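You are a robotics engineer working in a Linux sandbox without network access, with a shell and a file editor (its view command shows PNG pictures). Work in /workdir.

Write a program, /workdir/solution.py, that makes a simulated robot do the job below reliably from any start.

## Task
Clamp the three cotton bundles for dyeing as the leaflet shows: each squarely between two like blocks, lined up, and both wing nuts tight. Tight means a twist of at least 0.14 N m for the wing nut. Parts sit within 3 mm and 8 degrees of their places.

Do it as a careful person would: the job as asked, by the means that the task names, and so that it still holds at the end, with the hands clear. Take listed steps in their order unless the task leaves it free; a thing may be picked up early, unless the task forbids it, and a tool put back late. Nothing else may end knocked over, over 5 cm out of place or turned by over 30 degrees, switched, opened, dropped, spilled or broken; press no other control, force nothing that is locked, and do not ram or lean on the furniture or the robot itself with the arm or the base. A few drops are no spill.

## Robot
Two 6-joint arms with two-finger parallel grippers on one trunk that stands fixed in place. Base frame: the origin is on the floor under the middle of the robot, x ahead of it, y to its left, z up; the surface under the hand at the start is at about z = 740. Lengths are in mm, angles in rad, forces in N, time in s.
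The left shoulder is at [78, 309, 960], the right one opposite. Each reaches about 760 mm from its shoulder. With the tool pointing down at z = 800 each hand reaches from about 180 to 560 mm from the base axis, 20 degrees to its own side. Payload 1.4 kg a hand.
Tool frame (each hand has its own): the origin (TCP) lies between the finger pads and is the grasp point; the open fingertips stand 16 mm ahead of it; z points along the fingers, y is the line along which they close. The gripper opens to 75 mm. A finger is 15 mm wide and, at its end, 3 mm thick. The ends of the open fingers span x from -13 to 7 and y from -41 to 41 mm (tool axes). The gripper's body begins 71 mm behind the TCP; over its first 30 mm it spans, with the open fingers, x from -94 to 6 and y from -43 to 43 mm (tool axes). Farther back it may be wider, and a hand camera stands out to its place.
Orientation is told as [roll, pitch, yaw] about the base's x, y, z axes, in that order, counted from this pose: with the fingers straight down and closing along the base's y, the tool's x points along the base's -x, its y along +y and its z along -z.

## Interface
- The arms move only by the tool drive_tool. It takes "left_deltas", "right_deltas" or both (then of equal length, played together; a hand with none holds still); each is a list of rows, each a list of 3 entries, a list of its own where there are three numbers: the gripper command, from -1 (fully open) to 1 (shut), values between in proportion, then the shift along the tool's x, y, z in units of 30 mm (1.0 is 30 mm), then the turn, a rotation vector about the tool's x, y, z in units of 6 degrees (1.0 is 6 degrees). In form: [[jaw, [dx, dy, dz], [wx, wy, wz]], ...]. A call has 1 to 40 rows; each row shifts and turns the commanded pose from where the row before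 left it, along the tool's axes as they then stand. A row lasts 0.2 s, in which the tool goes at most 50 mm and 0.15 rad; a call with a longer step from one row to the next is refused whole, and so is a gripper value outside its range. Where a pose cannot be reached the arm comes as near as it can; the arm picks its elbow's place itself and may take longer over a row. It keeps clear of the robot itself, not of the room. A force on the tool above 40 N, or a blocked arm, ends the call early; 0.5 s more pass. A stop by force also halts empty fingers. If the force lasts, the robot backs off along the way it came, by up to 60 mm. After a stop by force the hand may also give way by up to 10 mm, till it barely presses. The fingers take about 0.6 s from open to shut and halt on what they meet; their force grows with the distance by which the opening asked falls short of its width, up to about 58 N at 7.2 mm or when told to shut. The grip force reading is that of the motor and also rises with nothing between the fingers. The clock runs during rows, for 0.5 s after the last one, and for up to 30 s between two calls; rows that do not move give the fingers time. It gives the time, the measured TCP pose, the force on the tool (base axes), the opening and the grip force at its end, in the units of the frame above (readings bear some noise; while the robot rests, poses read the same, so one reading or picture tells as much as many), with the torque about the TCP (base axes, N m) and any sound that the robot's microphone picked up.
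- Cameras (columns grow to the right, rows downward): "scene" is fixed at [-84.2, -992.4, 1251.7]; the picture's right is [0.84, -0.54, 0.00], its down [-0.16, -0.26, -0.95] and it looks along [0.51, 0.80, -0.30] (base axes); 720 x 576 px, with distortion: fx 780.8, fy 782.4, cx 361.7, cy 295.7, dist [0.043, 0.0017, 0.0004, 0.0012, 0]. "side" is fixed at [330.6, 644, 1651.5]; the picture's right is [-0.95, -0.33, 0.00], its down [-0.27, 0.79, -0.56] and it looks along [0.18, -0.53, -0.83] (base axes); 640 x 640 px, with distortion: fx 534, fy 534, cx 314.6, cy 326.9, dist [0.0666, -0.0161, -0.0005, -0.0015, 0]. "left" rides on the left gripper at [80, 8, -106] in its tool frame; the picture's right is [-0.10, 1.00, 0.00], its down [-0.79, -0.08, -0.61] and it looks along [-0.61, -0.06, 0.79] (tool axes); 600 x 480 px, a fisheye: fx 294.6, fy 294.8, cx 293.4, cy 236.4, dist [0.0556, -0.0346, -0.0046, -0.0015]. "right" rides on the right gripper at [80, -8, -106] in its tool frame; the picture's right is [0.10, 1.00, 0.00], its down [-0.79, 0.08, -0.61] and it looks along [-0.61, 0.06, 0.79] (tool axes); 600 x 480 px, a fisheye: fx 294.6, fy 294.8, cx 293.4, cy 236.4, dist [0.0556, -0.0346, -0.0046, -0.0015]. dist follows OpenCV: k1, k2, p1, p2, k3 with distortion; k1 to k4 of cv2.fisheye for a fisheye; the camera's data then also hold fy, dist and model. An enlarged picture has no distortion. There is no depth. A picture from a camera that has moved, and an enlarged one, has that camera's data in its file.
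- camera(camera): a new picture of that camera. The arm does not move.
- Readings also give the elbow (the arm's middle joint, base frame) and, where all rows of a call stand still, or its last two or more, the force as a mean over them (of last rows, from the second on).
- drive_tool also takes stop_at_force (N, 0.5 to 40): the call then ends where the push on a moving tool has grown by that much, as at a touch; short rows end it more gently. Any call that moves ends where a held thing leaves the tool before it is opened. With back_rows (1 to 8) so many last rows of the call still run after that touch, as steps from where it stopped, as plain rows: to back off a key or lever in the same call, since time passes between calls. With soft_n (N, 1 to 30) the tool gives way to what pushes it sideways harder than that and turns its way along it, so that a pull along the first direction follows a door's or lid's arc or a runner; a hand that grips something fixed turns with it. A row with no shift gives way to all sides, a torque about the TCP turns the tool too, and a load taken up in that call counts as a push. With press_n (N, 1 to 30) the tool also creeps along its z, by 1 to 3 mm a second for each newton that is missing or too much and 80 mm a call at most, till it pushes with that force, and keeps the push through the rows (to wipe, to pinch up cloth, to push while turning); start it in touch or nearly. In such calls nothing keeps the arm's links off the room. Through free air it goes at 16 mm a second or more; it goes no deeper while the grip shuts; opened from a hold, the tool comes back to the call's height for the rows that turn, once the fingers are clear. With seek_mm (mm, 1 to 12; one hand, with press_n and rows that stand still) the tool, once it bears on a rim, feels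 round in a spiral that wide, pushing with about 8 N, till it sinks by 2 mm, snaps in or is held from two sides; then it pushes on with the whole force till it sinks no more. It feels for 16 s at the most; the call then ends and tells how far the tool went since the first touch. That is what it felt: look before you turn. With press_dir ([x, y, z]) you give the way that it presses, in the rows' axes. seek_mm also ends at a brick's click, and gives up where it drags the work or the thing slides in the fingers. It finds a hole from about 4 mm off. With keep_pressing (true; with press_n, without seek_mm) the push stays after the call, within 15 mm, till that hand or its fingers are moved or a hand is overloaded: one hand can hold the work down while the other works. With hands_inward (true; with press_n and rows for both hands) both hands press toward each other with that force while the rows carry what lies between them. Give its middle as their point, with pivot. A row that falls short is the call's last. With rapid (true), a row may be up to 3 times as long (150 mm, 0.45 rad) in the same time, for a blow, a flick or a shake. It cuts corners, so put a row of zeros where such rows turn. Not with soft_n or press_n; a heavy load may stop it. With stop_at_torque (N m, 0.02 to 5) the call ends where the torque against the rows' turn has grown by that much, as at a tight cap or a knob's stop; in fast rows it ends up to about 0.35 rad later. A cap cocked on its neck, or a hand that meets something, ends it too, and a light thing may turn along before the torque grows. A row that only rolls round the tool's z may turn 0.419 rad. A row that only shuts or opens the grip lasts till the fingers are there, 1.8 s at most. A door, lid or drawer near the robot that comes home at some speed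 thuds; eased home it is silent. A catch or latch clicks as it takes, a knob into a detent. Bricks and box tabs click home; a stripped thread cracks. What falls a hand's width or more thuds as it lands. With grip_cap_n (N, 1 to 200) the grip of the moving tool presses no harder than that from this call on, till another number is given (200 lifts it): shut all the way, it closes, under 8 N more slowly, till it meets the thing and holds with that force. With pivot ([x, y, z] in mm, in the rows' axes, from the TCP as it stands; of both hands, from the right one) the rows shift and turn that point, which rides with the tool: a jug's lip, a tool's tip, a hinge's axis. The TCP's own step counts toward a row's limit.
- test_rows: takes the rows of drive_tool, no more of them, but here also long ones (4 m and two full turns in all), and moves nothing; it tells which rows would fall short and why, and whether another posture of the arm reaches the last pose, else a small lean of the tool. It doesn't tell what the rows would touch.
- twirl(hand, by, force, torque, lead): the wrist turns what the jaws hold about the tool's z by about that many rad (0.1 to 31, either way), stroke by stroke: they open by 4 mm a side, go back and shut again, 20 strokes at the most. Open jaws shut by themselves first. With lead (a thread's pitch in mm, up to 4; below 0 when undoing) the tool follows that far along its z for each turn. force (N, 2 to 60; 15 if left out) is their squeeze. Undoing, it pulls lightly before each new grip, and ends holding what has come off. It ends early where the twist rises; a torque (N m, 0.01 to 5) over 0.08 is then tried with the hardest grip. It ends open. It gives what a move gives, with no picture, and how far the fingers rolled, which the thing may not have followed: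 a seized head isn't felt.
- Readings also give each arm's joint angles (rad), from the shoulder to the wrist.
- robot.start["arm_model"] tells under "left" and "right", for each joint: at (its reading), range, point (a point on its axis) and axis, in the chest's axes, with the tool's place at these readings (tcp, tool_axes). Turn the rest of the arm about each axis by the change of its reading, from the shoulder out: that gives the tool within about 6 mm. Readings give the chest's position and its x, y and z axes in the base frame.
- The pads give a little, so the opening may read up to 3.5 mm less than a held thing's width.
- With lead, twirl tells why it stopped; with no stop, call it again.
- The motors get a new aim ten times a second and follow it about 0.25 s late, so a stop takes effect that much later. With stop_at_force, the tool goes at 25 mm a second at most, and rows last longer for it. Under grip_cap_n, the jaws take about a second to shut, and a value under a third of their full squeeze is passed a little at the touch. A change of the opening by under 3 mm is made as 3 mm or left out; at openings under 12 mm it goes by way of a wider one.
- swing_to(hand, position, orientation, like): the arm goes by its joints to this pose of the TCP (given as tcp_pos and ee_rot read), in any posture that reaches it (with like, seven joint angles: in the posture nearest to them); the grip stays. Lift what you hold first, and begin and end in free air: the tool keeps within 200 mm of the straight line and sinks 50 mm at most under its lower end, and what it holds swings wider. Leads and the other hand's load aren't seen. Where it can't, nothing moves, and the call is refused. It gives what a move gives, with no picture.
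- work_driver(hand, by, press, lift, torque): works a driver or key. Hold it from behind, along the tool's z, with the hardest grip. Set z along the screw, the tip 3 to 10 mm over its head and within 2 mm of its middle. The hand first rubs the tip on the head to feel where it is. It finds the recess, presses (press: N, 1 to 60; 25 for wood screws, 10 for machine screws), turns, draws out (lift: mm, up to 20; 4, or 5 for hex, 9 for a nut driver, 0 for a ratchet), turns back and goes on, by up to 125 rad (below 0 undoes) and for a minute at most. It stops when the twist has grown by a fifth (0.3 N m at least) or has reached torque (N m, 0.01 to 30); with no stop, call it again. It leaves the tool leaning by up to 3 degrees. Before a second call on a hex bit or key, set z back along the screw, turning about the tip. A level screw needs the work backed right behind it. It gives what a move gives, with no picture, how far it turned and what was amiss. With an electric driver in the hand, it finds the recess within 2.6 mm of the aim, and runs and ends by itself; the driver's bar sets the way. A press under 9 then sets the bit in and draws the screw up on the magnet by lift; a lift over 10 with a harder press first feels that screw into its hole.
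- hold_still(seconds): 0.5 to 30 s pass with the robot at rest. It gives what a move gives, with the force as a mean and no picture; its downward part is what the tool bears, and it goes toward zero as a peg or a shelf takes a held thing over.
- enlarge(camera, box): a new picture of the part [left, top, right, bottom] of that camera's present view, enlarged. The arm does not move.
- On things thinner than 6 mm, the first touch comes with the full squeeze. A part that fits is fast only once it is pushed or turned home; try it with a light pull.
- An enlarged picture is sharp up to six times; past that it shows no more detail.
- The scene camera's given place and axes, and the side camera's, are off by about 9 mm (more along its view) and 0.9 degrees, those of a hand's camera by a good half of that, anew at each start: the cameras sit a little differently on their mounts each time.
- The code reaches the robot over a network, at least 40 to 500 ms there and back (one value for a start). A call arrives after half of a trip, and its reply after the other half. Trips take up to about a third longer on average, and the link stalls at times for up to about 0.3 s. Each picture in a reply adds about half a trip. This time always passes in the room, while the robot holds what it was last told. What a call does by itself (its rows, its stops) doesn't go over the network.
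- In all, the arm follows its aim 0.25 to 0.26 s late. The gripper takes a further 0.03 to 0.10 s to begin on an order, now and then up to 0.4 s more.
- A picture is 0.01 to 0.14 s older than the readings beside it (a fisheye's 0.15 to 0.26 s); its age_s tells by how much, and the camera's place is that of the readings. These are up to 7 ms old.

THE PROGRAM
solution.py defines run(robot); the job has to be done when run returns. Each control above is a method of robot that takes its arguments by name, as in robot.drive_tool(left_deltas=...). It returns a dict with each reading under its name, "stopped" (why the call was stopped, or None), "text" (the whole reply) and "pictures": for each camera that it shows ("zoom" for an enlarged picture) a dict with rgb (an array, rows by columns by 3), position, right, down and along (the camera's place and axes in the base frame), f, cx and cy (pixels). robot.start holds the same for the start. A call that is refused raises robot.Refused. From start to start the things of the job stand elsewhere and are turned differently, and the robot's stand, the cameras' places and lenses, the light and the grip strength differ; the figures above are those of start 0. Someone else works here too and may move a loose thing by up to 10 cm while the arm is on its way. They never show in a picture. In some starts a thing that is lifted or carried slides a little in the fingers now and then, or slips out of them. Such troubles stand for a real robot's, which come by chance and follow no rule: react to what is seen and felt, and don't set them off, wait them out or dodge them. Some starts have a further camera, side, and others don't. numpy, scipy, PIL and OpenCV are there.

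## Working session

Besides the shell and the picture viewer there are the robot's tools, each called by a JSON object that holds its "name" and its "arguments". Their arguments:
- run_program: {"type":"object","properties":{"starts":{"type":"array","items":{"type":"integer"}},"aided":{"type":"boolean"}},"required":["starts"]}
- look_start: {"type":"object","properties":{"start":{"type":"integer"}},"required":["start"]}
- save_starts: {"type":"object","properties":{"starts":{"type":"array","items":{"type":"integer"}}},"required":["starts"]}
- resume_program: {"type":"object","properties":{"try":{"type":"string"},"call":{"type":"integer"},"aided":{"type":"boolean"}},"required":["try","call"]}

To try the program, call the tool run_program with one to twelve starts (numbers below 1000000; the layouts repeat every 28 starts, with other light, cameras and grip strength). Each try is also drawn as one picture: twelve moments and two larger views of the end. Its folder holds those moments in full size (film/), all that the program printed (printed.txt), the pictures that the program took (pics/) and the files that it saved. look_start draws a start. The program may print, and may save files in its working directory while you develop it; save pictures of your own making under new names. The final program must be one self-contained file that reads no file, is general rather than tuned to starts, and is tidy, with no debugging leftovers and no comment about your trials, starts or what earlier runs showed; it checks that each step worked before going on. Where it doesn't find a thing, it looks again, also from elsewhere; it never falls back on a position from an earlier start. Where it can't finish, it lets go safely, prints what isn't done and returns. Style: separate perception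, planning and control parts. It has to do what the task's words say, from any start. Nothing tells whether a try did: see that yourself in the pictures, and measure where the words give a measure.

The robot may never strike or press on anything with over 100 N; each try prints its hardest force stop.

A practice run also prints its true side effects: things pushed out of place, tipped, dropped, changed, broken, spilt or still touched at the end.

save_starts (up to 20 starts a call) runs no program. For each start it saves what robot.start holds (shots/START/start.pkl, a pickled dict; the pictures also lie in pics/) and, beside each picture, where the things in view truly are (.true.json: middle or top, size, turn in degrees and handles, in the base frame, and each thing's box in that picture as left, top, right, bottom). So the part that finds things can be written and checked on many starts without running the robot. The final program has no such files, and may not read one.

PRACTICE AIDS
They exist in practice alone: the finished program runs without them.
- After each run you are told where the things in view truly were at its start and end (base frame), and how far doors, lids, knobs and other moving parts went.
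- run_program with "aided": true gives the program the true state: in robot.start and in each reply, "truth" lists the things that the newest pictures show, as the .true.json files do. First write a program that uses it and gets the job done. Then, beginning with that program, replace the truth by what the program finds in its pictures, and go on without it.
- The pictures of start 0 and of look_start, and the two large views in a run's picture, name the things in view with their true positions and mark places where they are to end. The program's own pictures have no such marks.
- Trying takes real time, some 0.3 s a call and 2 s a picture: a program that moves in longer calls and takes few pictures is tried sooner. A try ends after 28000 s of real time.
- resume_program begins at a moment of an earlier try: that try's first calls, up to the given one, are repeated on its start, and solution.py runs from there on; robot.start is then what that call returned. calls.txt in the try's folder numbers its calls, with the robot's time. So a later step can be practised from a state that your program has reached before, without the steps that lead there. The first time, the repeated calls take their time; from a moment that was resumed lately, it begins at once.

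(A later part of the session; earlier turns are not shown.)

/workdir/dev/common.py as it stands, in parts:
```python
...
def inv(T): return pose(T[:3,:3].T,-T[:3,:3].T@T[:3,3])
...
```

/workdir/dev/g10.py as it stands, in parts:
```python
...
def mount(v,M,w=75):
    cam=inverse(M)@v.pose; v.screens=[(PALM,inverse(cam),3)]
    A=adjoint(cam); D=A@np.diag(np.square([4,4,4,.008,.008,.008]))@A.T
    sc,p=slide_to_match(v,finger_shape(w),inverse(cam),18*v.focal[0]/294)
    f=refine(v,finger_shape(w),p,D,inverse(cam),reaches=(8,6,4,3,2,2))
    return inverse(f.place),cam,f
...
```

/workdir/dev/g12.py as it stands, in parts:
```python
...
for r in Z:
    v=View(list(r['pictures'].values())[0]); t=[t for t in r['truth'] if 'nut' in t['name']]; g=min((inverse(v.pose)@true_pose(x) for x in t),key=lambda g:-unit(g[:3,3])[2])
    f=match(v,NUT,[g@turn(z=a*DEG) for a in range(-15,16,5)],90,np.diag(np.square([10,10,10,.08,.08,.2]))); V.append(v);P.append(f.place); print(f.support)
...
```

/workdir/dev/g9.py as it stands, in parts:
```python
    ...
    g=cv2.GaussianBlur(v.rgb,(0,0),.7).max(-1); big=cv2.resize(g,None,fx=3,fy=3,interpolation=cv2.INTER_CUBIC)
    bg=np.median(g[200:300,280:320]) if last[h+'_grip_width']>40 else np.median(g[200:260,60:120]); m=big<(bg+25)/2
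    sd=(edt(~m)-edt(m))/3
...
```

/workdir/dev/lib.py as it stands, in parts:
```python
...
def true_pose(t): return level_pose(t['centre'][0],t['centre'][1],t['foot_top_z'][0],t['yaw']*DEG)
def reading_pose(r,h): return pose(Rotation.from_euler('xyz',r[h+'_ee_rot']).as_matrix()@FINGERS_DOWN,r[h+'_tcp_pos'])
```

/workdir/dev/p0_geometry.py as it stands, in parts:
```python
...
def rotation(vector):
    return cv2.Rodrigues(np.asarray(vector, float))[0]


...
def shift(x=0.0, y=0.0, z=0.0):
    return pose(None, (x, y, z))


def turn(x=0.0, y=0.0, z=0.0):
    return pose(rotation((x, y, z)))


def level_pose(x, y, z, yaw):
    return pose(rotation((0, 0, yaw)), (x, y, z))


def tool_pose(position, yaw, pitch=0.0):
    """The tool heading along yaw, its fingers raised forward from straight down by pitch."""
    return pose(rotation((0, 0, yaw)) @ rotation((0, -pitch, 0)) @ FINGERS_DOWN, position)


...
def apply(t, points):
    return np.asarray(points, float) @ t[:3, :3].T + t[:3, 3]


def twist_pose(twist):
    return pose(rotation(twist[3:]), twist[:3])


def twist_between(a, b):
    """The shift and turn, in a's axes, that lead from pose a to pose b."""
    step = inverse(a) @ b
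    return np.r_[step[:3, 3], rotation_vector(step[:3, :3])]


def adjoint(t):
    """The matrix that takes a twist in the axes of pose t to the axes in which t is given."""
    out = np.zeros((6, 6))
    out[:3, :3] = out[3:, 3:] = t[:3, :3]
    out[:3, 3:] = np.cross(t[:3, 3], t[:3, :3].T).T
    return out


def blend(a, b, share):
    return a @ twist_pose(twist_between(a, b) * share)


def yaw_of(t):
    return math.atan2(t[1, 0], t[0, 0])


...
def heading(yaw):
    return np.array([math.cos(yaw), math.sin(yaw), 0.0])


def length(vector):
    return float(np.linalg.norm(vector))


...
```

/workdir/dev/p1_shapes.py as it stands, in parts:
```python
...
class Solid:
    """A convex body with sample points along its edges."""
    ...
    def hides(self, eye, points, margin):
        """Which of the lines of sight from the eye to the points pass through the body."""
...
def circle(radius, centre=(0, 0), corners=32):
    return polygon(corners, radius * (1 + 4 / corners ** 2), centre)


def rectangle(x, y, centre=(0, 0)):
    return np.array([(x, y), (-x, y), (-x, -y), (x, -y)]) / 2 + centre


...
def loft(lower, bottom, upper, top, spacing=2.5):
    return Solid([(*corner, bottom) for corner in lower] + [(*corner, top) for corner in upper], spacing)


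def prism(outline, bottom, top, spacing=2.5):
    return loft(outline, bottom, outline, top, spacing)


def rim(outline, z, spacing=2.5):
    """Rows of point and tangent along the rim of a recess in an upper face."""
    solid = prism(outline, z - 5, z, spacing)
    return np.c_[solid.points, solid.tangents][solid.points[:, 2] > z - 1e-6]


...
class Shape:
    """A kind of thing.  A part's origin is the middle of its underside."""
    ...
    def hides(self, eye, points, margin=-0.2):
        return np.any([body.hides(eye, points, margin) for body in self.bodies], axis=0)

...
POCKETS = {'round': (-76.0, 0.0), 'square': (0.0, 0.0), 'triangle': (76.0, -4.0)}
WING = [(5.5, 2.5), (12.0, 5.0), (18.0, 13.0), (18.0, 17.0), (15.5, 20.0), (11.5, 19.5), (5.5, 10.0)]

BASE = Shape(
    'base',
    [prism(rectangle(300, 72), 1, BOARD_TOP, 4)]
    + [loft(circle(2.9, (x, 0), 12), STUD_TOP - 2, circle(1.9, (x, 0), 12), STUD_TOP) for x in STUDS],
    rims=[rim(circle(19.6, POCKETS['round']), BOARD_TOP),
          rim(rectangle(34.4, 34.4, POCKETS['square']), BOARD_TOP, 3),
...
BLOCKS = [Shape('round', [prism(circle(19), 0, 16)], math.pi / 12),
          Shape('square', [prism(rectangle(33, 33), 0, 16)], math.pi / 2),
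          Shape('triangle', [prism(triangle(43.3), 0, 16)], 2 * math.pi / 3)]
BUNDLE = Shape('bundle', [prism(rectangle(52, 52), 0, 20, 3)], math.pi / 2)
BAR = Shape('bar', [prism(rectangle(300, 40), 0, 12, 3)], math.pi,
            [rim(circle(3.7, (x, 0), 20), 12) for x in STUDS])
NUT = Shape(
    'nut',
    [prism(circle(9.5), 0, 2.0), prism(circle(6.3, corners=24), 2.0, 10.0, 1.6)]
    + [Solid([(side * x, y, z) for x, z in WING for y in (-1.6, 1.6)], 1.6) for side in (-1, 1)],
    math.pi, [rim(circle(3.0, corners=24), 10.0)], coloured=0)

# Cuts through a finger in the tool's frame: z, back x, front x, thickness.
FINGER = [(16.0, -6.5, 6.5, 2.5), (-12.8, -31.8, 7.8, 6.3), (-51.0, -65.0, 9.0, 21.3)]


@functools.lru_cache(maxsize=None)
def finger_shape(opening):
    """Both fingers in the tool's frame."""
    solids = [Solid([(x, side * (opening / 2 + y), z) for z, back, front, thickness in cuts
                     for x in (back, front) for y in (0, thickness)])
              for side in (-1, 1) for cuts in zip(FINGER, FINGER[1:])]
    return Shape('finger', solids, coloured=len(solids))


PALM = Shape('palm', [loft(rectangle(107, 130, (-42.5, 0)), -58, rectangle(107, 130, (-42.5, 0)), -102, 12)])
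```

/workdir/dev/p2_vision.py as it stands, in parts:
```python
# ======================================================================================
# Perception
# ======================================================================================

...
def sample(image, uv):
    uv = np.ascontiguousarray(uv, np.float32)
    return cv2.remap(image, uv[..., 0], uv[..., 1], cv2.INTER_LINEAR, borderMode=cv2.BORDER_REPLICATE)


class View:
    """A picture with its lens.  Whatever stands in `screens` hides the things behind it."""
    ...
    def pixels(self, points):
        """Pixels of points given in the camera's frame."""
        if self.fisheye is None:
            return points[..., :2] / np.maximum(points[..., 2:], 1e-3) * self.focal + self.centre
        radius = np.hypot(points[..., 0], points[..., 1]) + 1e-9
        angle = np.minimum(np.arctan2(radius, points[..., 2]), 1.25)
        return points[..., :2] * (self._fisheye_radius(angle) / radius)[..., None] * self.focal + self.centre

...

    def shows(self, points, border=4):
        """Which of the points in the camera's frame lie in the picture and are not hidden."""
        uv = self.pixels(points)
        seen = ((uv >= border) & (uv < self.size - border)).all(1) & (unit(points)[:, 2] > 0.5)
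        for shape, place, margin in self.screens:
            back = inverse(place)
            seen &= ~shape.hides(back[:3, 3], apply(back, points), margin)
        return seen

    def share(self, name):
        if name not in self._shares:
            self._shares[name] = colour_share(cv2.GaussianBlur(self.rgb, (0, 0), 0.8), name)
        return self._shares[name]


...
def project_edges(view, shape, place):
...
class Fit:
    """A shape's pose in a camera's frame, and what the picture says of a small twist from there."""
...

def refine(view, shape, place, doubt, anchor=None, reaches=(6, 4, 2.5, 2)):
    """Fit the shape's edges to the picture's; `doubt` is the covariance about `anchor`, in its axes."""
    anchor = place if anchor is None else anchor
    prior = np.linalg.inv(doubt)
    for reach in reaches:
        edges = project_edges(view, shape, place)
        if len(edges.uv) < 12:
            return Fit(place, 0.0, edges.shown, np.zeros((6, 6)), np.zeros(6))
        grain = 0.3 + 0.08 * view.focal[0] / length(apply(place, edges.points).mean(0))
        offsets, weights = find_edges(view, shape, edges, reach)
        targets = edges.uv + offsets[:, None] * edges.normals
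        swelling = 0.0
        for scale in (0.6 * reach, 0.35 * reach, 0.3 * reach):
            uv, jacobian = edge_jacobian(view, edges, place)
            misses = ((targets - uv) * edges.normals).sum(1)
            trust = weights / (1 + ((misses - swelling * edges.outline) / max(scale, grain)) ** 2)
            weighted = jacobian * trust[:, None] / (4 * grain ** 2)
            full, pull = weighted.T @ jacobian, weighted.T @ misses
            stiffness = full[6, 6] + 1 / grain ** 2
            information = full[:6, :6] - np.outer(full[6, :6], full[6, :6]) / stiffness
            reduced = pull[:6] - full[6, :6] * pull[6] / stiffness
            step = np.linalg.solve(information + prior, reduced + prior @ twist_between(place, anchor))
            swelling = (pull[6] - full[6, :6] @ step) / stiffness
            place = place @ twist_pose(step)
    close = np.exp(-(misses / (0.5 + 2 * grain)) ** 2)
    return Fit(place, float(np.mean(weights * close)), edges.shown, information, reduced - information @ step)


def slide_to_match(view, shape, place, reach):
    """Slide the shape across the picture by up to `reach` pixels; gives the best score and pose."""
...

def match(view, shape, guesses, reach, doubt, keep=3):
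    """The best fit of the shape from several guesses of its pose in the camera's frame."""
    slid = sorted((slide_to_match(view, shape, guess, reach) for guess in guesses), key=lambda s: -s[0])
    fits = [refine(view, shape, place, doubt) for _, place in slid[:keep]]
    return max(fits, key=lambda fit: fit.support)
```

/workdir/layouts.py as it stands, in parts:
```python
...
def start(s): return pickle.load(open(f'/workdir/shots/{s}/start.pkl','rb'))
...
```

View /workdir/m.png

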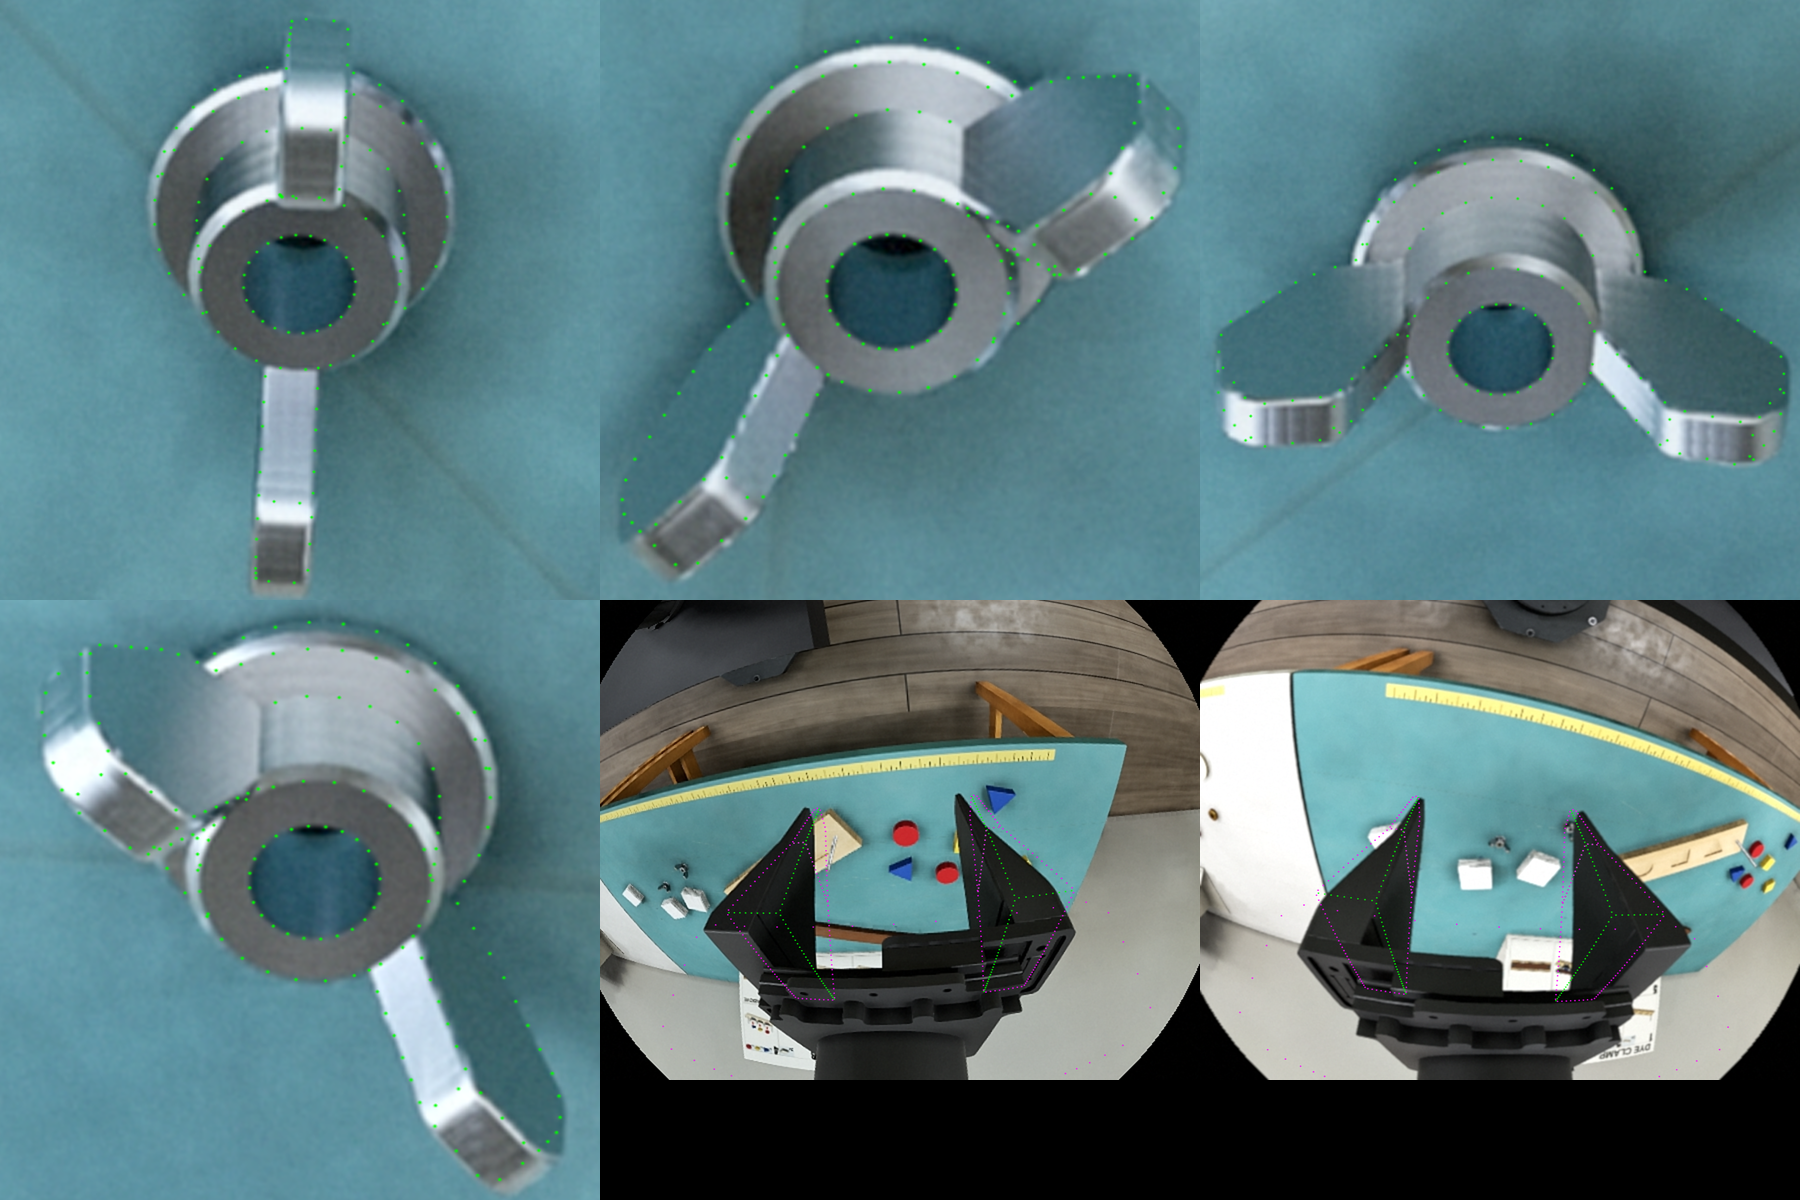

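```bash
cd /workdir/dev && python3 - <<'E'
s=open('p1_shapes.py').read()
s=s.replace("WING = [(5.5, 2.5), (12.0, 5.0), (18.0, 13.0), (18.0, 17.0), (15.5, 20.0), (11.5, 19.5), (5.5, 10.0)]","WING = [(5.0, 1.0), (13.1, 4.8), (18.0, 11.2), (18.0, 15.4), (15.6, 20.0), (10.5, 19.2), (5.0, 8.0)]")
s=s.replace("[prism(circle(9.5), 0, 2.0), prism(circle(6.3, corners=24), 2.0, 10.0, 1.6)]","[prism(circle(9.45), 0.5, 2.0), loft(circle(6.66, corners=24), 2.0, circle(6.15, corners=24), 10.2, 1.6)]")
s=s.replace("[rim(circle(3.0, corners=24), 10.0)]","[rim(circle(3.48), 10.2)]")
a=s.index("# Cuts through a finger")
s=s[:a]+'''# Cuts through a finger in the tool's frame: z, back x, front x, thickness.
FINGER = [(16.0, -6.5, 6.5, 2.5), (-12.8, -31.8, 7.8, 6.3), (-51.0, -65.0, 9.0, 21.3)]
FINGER_ROOT = [(-12.8, -38.0, 7.8, 6.3), (-42.0, -96.0, 9.0, 20.0), (-70.0, -96.0, 9.0, 26.0)]
WIDEST_OPENING = 75
PALM = Shape('palm', [prism(rectangle(107, 130, (-42.5, 0)), -102, -58, 12)])
WRIST_AND_CAMERA = [prism(rectangle(90, 80, (-44, 0)), -200, -102, 20), prism(rectangle(30, 46, (86, 0)), -127, -94, 10)]


def finger_solids(opening, cuts, spacing):
    return [Solid([(x, side * (opening / 2 + y), z) for z, back, front, thickness in pair
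                   for x in (back, front) for y in (0, thickness)], spacing)
            for side in (-1, 1) for pair in zip(cuts, cuts[1:])]


@functools.lru_cache(maxsize=None)
def finger_shape(opening):
    """Both fingers as the hand's camera sees them, in the tool's frame."""
    solids = finger_solids(opening, FINGER, 2.5)
    for solid in solids:
        solid.sharp[:] = False
    return Shape('finger', solids, coloured=len(solids))


@functools.lru_cache(maxsize=None)
def gripper_shape(opening):
    """The room that the whole hand takes, in the tool's frame."""
    fingers = finger_solids(opening, FINGER[:2], 7) + finger_solids(opening, FINGER_ROOT, 14)
    return Shape('gripper', fingers + PALM.solids + WRIST_AND_CAMERA)
'''
open('p1_shapes.py','w').write(s)

s=open('p2_vision.py').read()
s=s.replace("# Perception\n","# Perception: fitting shapes to pictures\n")
s=s.replace("    def shows(self","""    def on_level(self, uv, z):
        \"\"\"Where in the room the pixels' lines of sight come down to the height z.\"\"\"
        rays = self.rays(uv) @ self.pose[:3, :3].T
        return self.pose[:3, 3] + rays * ((z - self.pose[2, 3]) / np.minimum(rays[..., 2:], -1e-3))

    def scale(self, point):
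        \"\"\"Pixels to a millimetre at a point in the camera's frame.\"\"\"
        return self.focal[0] / length(point)

    def shows(self""")
s=s.replace("0.08 * view.focal[0] / length(apply(place, edges.points).mean(0))","0.08 * view.scale(apply(place, edges.points).mean(0))")
s=s.replace("def refine(view, shape, place, doubt, anchor=None, reaches=(6, 4, 2.5, 2)):","def refine(view, shape, place, anchor, doubt, reach):")
s=s.replace("    anchor = place if anchor is None else anchor\n","")
s=s.replace("    for reach in reaches:\n","    for reach in [*np.geomspace(reach, 2.5, 2 + int(2.5 * math.log(reach / 2.5))), 2.0]:\n")
a=s.index("def match(")
s=s[:a]+'''def match(view, shape, expected, doubt):
    """The best fit of the shape about its expected pose in the camera's frame."""
    scale = view.scale(expected[:3, 3])
    slide = np.clip(3.5 * scale * math.sqrt(np.linalg.eigvalsh(doubt[:3, :3])[-1]), 5, 130)
    yaw_range = min(2.5 * math.sqrt(doubt[5, 5]), shape.symmetry / 2)
    count = int(yaw_range / max(5 / (scale * shape.radius), 0.05 if shape.radius > 60 else 0.2) + 0.5)
    slid = [slide_to_match(view, shape, expected @ turn(z=yaw), slide)
            for yaw in np.linspace(-yaw_range, yaw_range, 2 * count + 3)[1:-1]]
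    turning = math.sqrt(np.trace(doubt[3:5, 3:5]) + min(doubt[5, 5], 0.05 ** 2))
    reach = np.clip(scale * shape.radius * 2 * turning + slide / 15, 4, 20)
    fits = [refine(view, shape, place, expected, 4 * doubt, reach)
            for _, place in sorted(slid, key=lambda s: -s[0])[:3]]
    return max(fits, key=lambda fit: fit.support)


def colour_match(view, shape, place):
    """How far the inside of the shape's outline has the shape's colour."""
    edges = project_edges(view, shape, place)
    if not edges.outline.any():
        return 1.0
    inside = (edges.uv - 3 * edges.normals)[edges.outline]
    return float(sample(view.share(shape.name), inside[None]).mean())


def patches(view, shape):
    """Poses in the room for the patches that have the shape's colour and size and lie on the table."""
    mask = (view.share(shape.name) > 0.5).astype(np.uint8)
    if shape is NUT:
        mask = cv2.morphologyEx(mask, cv2.MORPH_CLOSE, np.ones((3, 3)))
    else:
        mask = cv2.morphologyEx(mask, cv2.MORPH_OPEN, np.ones((7, 7) if shape is BASE else (3, 3)))
    long, short = np.sort(np.ptp(shape.corners[:, :2], axis=0))[::-1]
    least = 0.4 if shape is NUT else 0.75
    count, labels, stats, _ = cv2.connectedComponentsWithStats(mask)
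    for label in np.flatnonzero(stats[1:, cv2.CC_STAT_AREA] >= 25) + 1:
        patch = (labels == label).astype(np.uint8)
        around = cv2.dilate(patch, np.ones((11, 11))) > cv2.dilate(patch, np.ones((5, 5)))
        ground = view.on_level(np.argwhere(patch)[:, ::-1], TABLE_Z + 12)
        middle, sides, angle = cv2.minAreaRect(ground[:, :2].astype(np.float32))
        if (view.share('table')[around].mean() > 0.45
                and least * long < max(sides) < 1.2 * long + 35 and least * short < min(sides) < 1.2 * short + 35):
            yield level_pose(*middle, TABLE_Z, angle * DEG + (math.pi / 2 if sides[1] > sides[0] else 0))
'''
open('p2_vision.py','w').write(s)
E
cat > p3_arm.py <<'E'


# ======================================================================================
# Perception: one estimate of the arms' errors and the parts' places
# ======================================================================================

UNKNOWNS = 132


class Estimate:
    """A Kalman filter over everything that the pictures tell about."""

    def __init__(self):
        self.covariance = np.zeros((UNKNOWNS, UNKNOWNS))
        self.unknowns = []

    def doubt(self, uncertain):
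        return uncertain.slope @ self.covariance @ uncertain.slope.T + np.diag(np.square([0.1] * 3 + [0.001] * 3))

    def weigh(self, uncertain, fit):
        """The correction of all unknowns that a fit of this pose asks for, its gain, and its surprise."""
        doubt = self.doubt(uncertain)
        damping = np.linalg.inv(np.eye(6) + fit.information @ doubt)
        force = damping @ (fit.information @ twist_between(uncertain.value, fit.place) + fit.pull)
        spread = self.covariance @ uncertain.slope.T
        return spread @ force, spread @ damping @ fit.information @ spread.T, math.sqrt(abs(force @ doubt @ force))

    def absorb(self, uncertain, fit):
        correction, gain, _ = self.weigh(uncertain, fit)
        self.covariance -= (gain + gain.T) / 2
        for unknown in self.unknowns:
            unknown.correct(correction[unknown.rows])


class Uncertain:
    """A pose, and how a small twist of it depends on the estimate's unknowns."""

    def __init__(self, value, rows=slice(0, 0), slope=0.0):
        self.value = value
        self.slope = np.zeros((6, UNKNOWNS))
        self.slope[:, rows] = slope

    def __matmul__(self, other):
        return Uncertain(self.value @ other.value, slice(None), adjoint(inverse(other.value)) @ self.slope + other.slope)

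    def inverse(self):
        return Uncertain(inverse(self.value), slice(None), -adjoint(self.value) @ self.slope)


class Unknown:
    """A pose or a list of numbers in the estimate; a spread is a list of standard deviations."""

    def __init__(self, estimate, value, spread):
        first = estimate.unknowns[-1].rows.stop if estimate.unknowns else 0
        self.rows = slice(first, first + len(spread))
        self.covariance = estimate.covariance
        self.value = value
        self.loosen(spread)
        estimate.unknowns.append(self)

    def loosen(self, spread, kept=1.0):
        self.covariance[self.rows] *= kept
        self.covariance[:, self.rows] *= kept
        self.covariance[self.rows, self.rows] += np.diag(np.square(spread))

    def reset(self, value, spread):
        self.value = value
        self.loosen(spread, kept=0.0)

    def correct(self, step):
        self.value = self.value + step if self.value.ndim == 1 else self.value @ twist_pose(step)

    def uncertain(self):
        return Uncertain(self.value, self.rows, np.eye(6))


def spread(sideways, up, tilt, yaw):
    """Standard deviations of a twist, from millimetres and degrees."""
    return np.array([sideways, sideways, up, tilt * DEG, tilt * DEG, yaw * DEG])


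SHOULDER_OUT, UPPER_ARM, FOREARM, WRIST_LINK = 20.0, 264.0, 252.2, 74.0
WRIST_IN_TOOL = np.array([-44.0, 0.0, -166.3])
JOINT_RANGES = np.array([(-1.6, 1.6), (-1.2, 1.9), (0.36, 2.65), (-1.1, 1.70), (-1.35, 1.35), (-1.98, 1.98)])
ARM_ERRORS = np.r_[np.array([0.6, 1.0, 1.0, 4.0, 4.0, 6.0, 1.0, 1.0, 1.0, 0.25, 0.7, 0.25]) * DEG, 20, 20, 20]
DRIFT = spread(1.4, 1.0, 0.3, 0.25)


class Arm:
    """An arm's readings, and how its true pose differs from them.

    The joints are: azimuth, upper arm from upright, bend of elbow, bend of wrist, lean, roll.
    The errors are an offset for each, six terms of sag and a shift of the whole arm; what they
    leave out is the drift, which holds only near the pose at which it was seen.
    """

    def __init__(self, name, estimate, reply):
        self.name = name
        self.side = 1 if name == 'left' else -1
        self.root = np.array([60.0, 300.0 * self.side, 960.0])
        self.errors = Unknown(estimate, np.zeros(len(ARM_ERRORS)), ARM_ERRORS)
        self.drift = Unknown(estimate, np.eye(4), DRIFT)
        self.mount = Unknown(estimate, np.eye(4), spread(4, 4, 0.5, 0.5))
        self.lens = self.read = None
        self.note(reply)
        usual = tool_pose(self.point(0.0, 420, 820), 0.0, 0.15)
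        position_is_about_right = Fit(usual, 1.0, 1.0, np.diag([1 / 5 ** 2] * 3 + [0] * 3), np.zeros(6))
        estimate.absorb(self.uncertain(usual), position_is_about_right)

    def note(self, reply):
        turned = Rotation.from_euler('xyz', reply[self.name + '_ee_rot']).as_matrix()
        self.note_pose(pose(turned @ FINGERS_DOWN, reply[self.name + '_tcp_pos']))
        self.opening = reply[self.name + '_grip_width']

    def note_pose(self, read):
        if self.read is not None:
            step = twist_between(self.read, read)
            kept = math.exp(-(length(step[:3]) + 150 * length(step[3:])) / 150)
            self.drift.value = blend(np.eye(4), self.drift.value, kept)
            self.drift.loosen(DRIFT * math.sqrt(1 - kept ** 2), kept)
        self.read = read

    def point(self, azimuth, radius, z):
        return np.r_[(self.root + radius * heading(azimuth))[:2], z]

    def polar(self, point):
        x, y = point[:2] - self.root[:2]
        return math.atan2(y, x), math.hypot(x, y)

    def joints(self, tool):
        """The joint angles for a pose; beyond the arm's length, those of the stretched arm."""
        x, y, z = apply(tool, WRIST_IN_TOOL) - self.root
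        azimuth = math.atan2(y, x)
        local = rotation((0, 0, -azimuth)) @ tool[:3, :3]
        lean = math.asin(max(-1.0, min(1.0, local[1, 2])))
        slope = math.atan2(local[0, 2], local[2, 2]) % (2 * math.pi)
        roll = math.atan2(-local[1, 0], local[1, 1])
        out = math.hypot(x, y) - SHOULDER_OUT - WRIST_LINK * math.sin(slope)
        up = z - WRIST_LINK * math.cos(slope)
        cosine = (out * out + up * up - UPPER_ARM ** 2 - FOREARM ** 2) / (2 * UPPER_ARM * FOREARM)
        elbow = math.acos(max(-1.0, min(1.0, cosine)))
        upper = math.atan2(out, up) - math.atan2(FOREARM * math.sin(elbow), UPPER_ARM + FOREARM * math.cos(elbow))
        return np.array([azimuth, upper, elbow, slope - upper - elbow, lean, roll])

    def forward(self, joints):
        azimuth, upper, elbow, wrist, lean, roll = joints
        slopes = np.cumsum([upper, elbow, wrist])
        links = np.array([UPPER_ARM, FOREARM, WRIST_LINK])
        centre = self.point(azimuth, SHOULDER_OUT + links @ np.sin(slopes), self.root[2] + links @ np.cos(slopes))
        turned = Rotation.from_euler('ZYX', (azimuth, slopes[2], -lean)).as_matrix() @ rotation((0, 0, -roll))
        return pose(turned, centre - turned @ WRIST_IN_TOOL)

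    def true_pose(self, read, errors=None):
        errors = self.errors.value if errors is None else errors
        joints = self.joints(read)
        upper, forearm, hand = np.cumsum(joints[1:4])
        sag = errors[6:12] * np.sin([upper, forearm, hand, joints[5] + math.pi / 2, joints[4], joints[5]])
        bent = joints + errors[:6] + (0, sag[0], sag[1], sag[2] + sag[3], sag[4] + sag[5], 0)
        return shift(*errors[12:]) @ self.forward(bent) @ inverse(self.forward(joints)) @ read

    def reading_for(self, tool, rounds=3):
        """What the arm must read for the tool to truly stand at this pose."""
        read = tool
        for _ in range(rounds):
            read = read @ inverse(self.true_pose(read) @ self.drift.value) @ tool
        return read

    def slack(self, tool):
        """How far the joints stay inside their ranges at this pose; below zero it is out of reach."""
        joints = self.joints(self.reading_for(tool, rounds=1))
        return float(np.minimum(joints - JOINT_RANGES[:, 0], JOINT_RANGES[:, 1] - joints).min())

    @property
    def pose(self):
        return self.true_pose(self.read) @ self.drift.value

    def uncertain(self, read=None):
        read = self.read if read is None else read
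        tool = self.true_pose(read)
        slope = [twist_between(tool, self.true_pose(read, self.errors.value + 1e-4 * step)) / 1e-4
                 for step in np.eye(len(ARM_ERRORS))]
        return Uncertain(tool, self.errors.rows, np.transpose(slope)) @ self.drift.uncertain()

    def camera_in_tool(self):
        return Uncertain(self.lens) @ self.mount.uncertain()


ON_TABLE = spread(40, 0.3, 0.3, 60)
NUDGED = spread(2.5, 0.3, 0.3, 4)
IN_FINGERS = spread(2.5, 2.0, 3, 3)


class Part:
    """A thing of the job.  Its holder is None for the table, else the base or an arm."""

    def __init__(self, shape, estimate):
        self.shape = shape
        self.local = Unknown(estimate, np.eye(4), ON_TABLE)
        self.holder = None
        self.found = False

    def put(self, holder, place, doubt):
        """From now on the part moves with this holder; `place` is its pose in the room."""
        self.holder = holder
        self.local.reset(place if holder is None else inverse(holder.pose) @ place, doubt)

    @property
    def pose(self):
        return self.local.value if self.holder is None else self.holder.pose @ self.local.value

    @property
    def position(self):
        return self.pose[:3, 3]

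    def uncertain(self):
        return self.local.uncertain() if self.holder is None else self.holder.uncertain() @ self.local.uncertain()
E
cat > p4_scene.py <<'E'


# ======================================================================================
# Perception: looking with the hands' cameras
# ======================================================================================

GOOD_SUPPORT = 0.5
FISHEYE_SIZE = np.array([600, 480])


def flat_on_table(place):
    return level_pose(*place[:2, 3], TABLE_Z, yaw_of(place))


class Scene:
    """All that is known of the arms, the table and the parts, and the ways to learn more."""

    def __init__(self, robot):
        self.robot = robot
        self.estimate = Estimate()
        self.arms = [Arm(name, self.estimate, robot.start) for name in ('left', 'right')]
        self.fisheyes = {arm: View(robot.start['pictures'][arm.name]) for arm in self.arms}
        kinds = BLOCKS * 2 + [BUNDLE] * 3 + [BAR, BASE] + [NUT] * 2
        self.parts = [Part(shape, self.estimate) for shape in kinds]
        self.base = self.parts[kinds.index(BASE)]
        self.table_outline = np.zeros((0, 2), np.float32)

    def standing(self, *but):
        """The parts whose places are known and that no hand holds."""
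        return [part for part in self.parts if part.found and not isinstance(part.holder, Arm) and part not in but]

    def room_on_table(self, point):
        """How far a point lies inside the table's edge."""
        return cv2.pointPolygonTest(self.table_outline, (float(point[0]), float(point[1])), True)

    # ---------------------------------------------------------------- pictures

    def _view(self, arm, reply):
        view = View(next(iter(reply['pictures'].values())))
        if arm.lens is None:
            arm.lens = inverse(arm.read) @ view.pose
        arm.note_pose(view.pose @ inverse(arm.lens))
        view.arm = arm
        return view

    def wide_view(self, arm):
        return self._view(arm, self.robot.camera(camera=arm.name))

    def close_view(self, arm, points, border):
        """An enlarged picture that holds the points in the room, with so many pixels about them."""
        uv = self.fisheyes[arm].pixels(apply(inverse(arm.pose @ arm.camera_in_tool().value), points))
        half = np.clip(np.ptp(uv, axis=0).max() / 2 + border, 50, 160)
        middle = np.clip((uv.min(0) + uv.max(0)) / 2, half, FISHEYE_SIZE - half)
        box = [int(side) for side in (*(middle - half), *(middle + half))]
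        return self._view(arm, self.robot.enlarge(camera=arm.name, box=box))

    def _stage(self, view, part=None):
        """Give the view its present best pose, and as screens all that may hide the part."""
        tool = inverse(view.arm.camera_in_tool().value)
        view.pose = view.arm.pose @ inverse(tool)
        view.screens = [(finger_shape(round(view.arm.opening)), tool, 1.5), (PALM, tool, 2.0)]
        for other in self.parts:
            if part is not None and other.found and other is not part:
                margin = 1.5 if other.position[2] > part.position[2] + 3 else -0.5
                view.screens.append((other.shape, inverse(view.pose) @ other.pose, margin))

    def _in_camera(self, view, part):
        if part.holder is view.arm:
            return view.arm.camera_in_tool().inverse() @ part.local.uncertain()
        return (view.arm.uncertain() @ view.arm.camera_in_tool()).inverse() @ part.uncertain()

    # ---------------------------------------------------------------- measuring

    def calibrate_camera(self, arm):
        """Learn from the open fingers where the camera sits on the hand."""
        view = self._view(arm, self.robot.enlarge(camera=arm.name, box=[170, 120, 430, 380]))
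        expected = arm.camera_in_tool().inverse()
        view.screens = [(PALM, expected.value, 8.0)]
        fit = match(view, finger_shape(WIDEST_OPENING), expected.value, self.estimate.doubt(expected))
        if fit.support > 0.35:
            self.estimate.absorb(expected, fit)
        return fit.support > 0.35

    def shown(self, view, part):
        """The share of the part's edges that the view should show."""
        self._stage(view, part)
        return project_edges(view, part.shape, inverse(view.pose) @ part.pose).shown

    def _fit(self, view, part):
        self._stage(view, part)
        expected = self._in_camera(view, part)
        fit = match(view, part.shape, expected.value, self.estimate.doubt(expected))
        if fit.shown < 0.12 or colour_match(view, part.shape, fit.place) < 0.5:
            fit.support = 0.0
        return fit

    def measure(self, view, part):
        """Look for the part about where it is thought to be, and learn from it if it is there."""
        fit = self._fit(view, part)
        if fit.support < GOOD_SUPPORT:
            return False
        expected = self._in_camera(view, part)
        if self.estimate.weigh(expected, fit)[2] > 4.5:
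            part.local.loosen(3 * (NUDGED if part.holder is None else IN_FINGERS))
        self.estimate.absorb(self._in_camera(view, part), fit)
        return True

    def _adopt(self, view, part, guesses):
        """Give the part the place of a patch, if its shape fits there."""
        before, fits = part.pose, []
        for guess in guesses:
            part.put(None, guess, spread(5, 0.3, 0.3, 3 if part.shape.radius > 60 else 60))
            fits.append(self._fit(view, part))
        fit = max(fits, key=lambda fit: fit.support)
        if fit.support < GOOD_SUPPORT + 0.1 or fit.shown < 0.7:
            part.put(None, before, ON_TABLE)
            return False
        for _ in range(2):
            part.put(None, flat_on_table(view.pose @ fit.place), ON_TABLE)
        self.estimate.absorb(self._in_camera(view, part), fit)
        part.found = True
        return True

    def _taken(self, view, place):
        """Whether a known part stands at this place or hides it."""
        point = place[:3, 3] + (0, 0, 10)
        for other in (part for part in self.parts if part.found):
            back = inverse(other.pose)
            if other.shape.hides(apply(back, view.pose[:3, 3]), apply(back, [point]), 7.0)[0]:
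                return True
        return False

    def discover(self, view):
        """Search a wide view for the parts whose places are not known."""
        for shape in BLOCKS + [BUNDLE, BAR, BASE, NUT]:
            missing = [part for part in self.parts if part.shape is shape and not part.found]
            self._stage(view)
            for place in list(patches(view, shape))[:6] if missing else []:
                self._stage(view)
                clear = view.shows(apply(inverse(view.pose), [place[:3, 3]]))[0]
                if not missing or not clear or self._taken(view, place) or length(place[:3, 3] - view.pose[:3, 3]) > 560:
                    continue
                part = min(missing, key=lambda part: length(part.position - place[:3, 3]))
                source = self.close_view(view.arm, [place[:3, 3] + (0, 0, 10)], 50) if shape is NUT else view
                if self._adopt(source, part, [place, place @ turn(z=math.pi)] if shape is BASE else [place]):
                    missing.remove(part)

    def _note_table(self, view):
        self._stage(view)
        mask = cv2.erode((view.share('table') > 0.7).astype(np.uint8), np.ones((7, 7)))
        _, labels, stats, _ = cv2.connectedComponentsWithStats(mask)
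        large = np.isin(labels, np.flatnonzero(stats[1:, cv2.CC_STAT_AREA] > 3000) + 1)
        ground = view.on_level(np.argwhere(large)[::7, ::-1], TABLE_Z)
        ground = ground[np.linalg.norm(ground - view.pose[:3, 3], axis=1) < 500, :2].astype(np.float32)
        if len(ground):
            self.table_outline = cv2.convexHull(np.vstack([self.table_outline, ground]))[:, 0]

    def scan(self, arm):
        """Take a wide view: follow up the parts on the table, note which are gone, find missing ones."""
        view = self.wide_view(arm)
        seen = []
        for part in sorted(self.standing(), key=lambda part: length(part.position - arm.pose[:3, 3])):
            shown = self.shown(view, part)
            distance = length(part.position - view.pose[:3, 3])
            if part.holder is not None or shown < 0.35 or distance > (200 if part.shape is NUT else 480):
                continue
            if self.measure(view, part):
                seen.append(part)
            elif shown > 0.75 and distance < 380:
                part.found = False
        unknown = [part for part in self.parts if not part.found]
        self.discover(view)
        seen += [part for part in unknown if part.found]
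        if len(seen) > 1:
            self._note_table(view)
        return seen
E
sed -i 's/        for _ in range(2):\n            part.put/XX/' p4_scene.py
python3 - <<'E'
s=open('/workdir/dev/p4_scene.py').read()
s=s.replace("""        for _ in range(2):
            part.put(None, flat_on_table(view.pose @ fit.place), ON_TABLE)
""","""        part.put(None, flat_on_table(view.pose @ fit.place), ON_TABLE)
""")
open('/workdir/dev/p4_scene.py','w').write(s)
E
```

```text
(no output)
```

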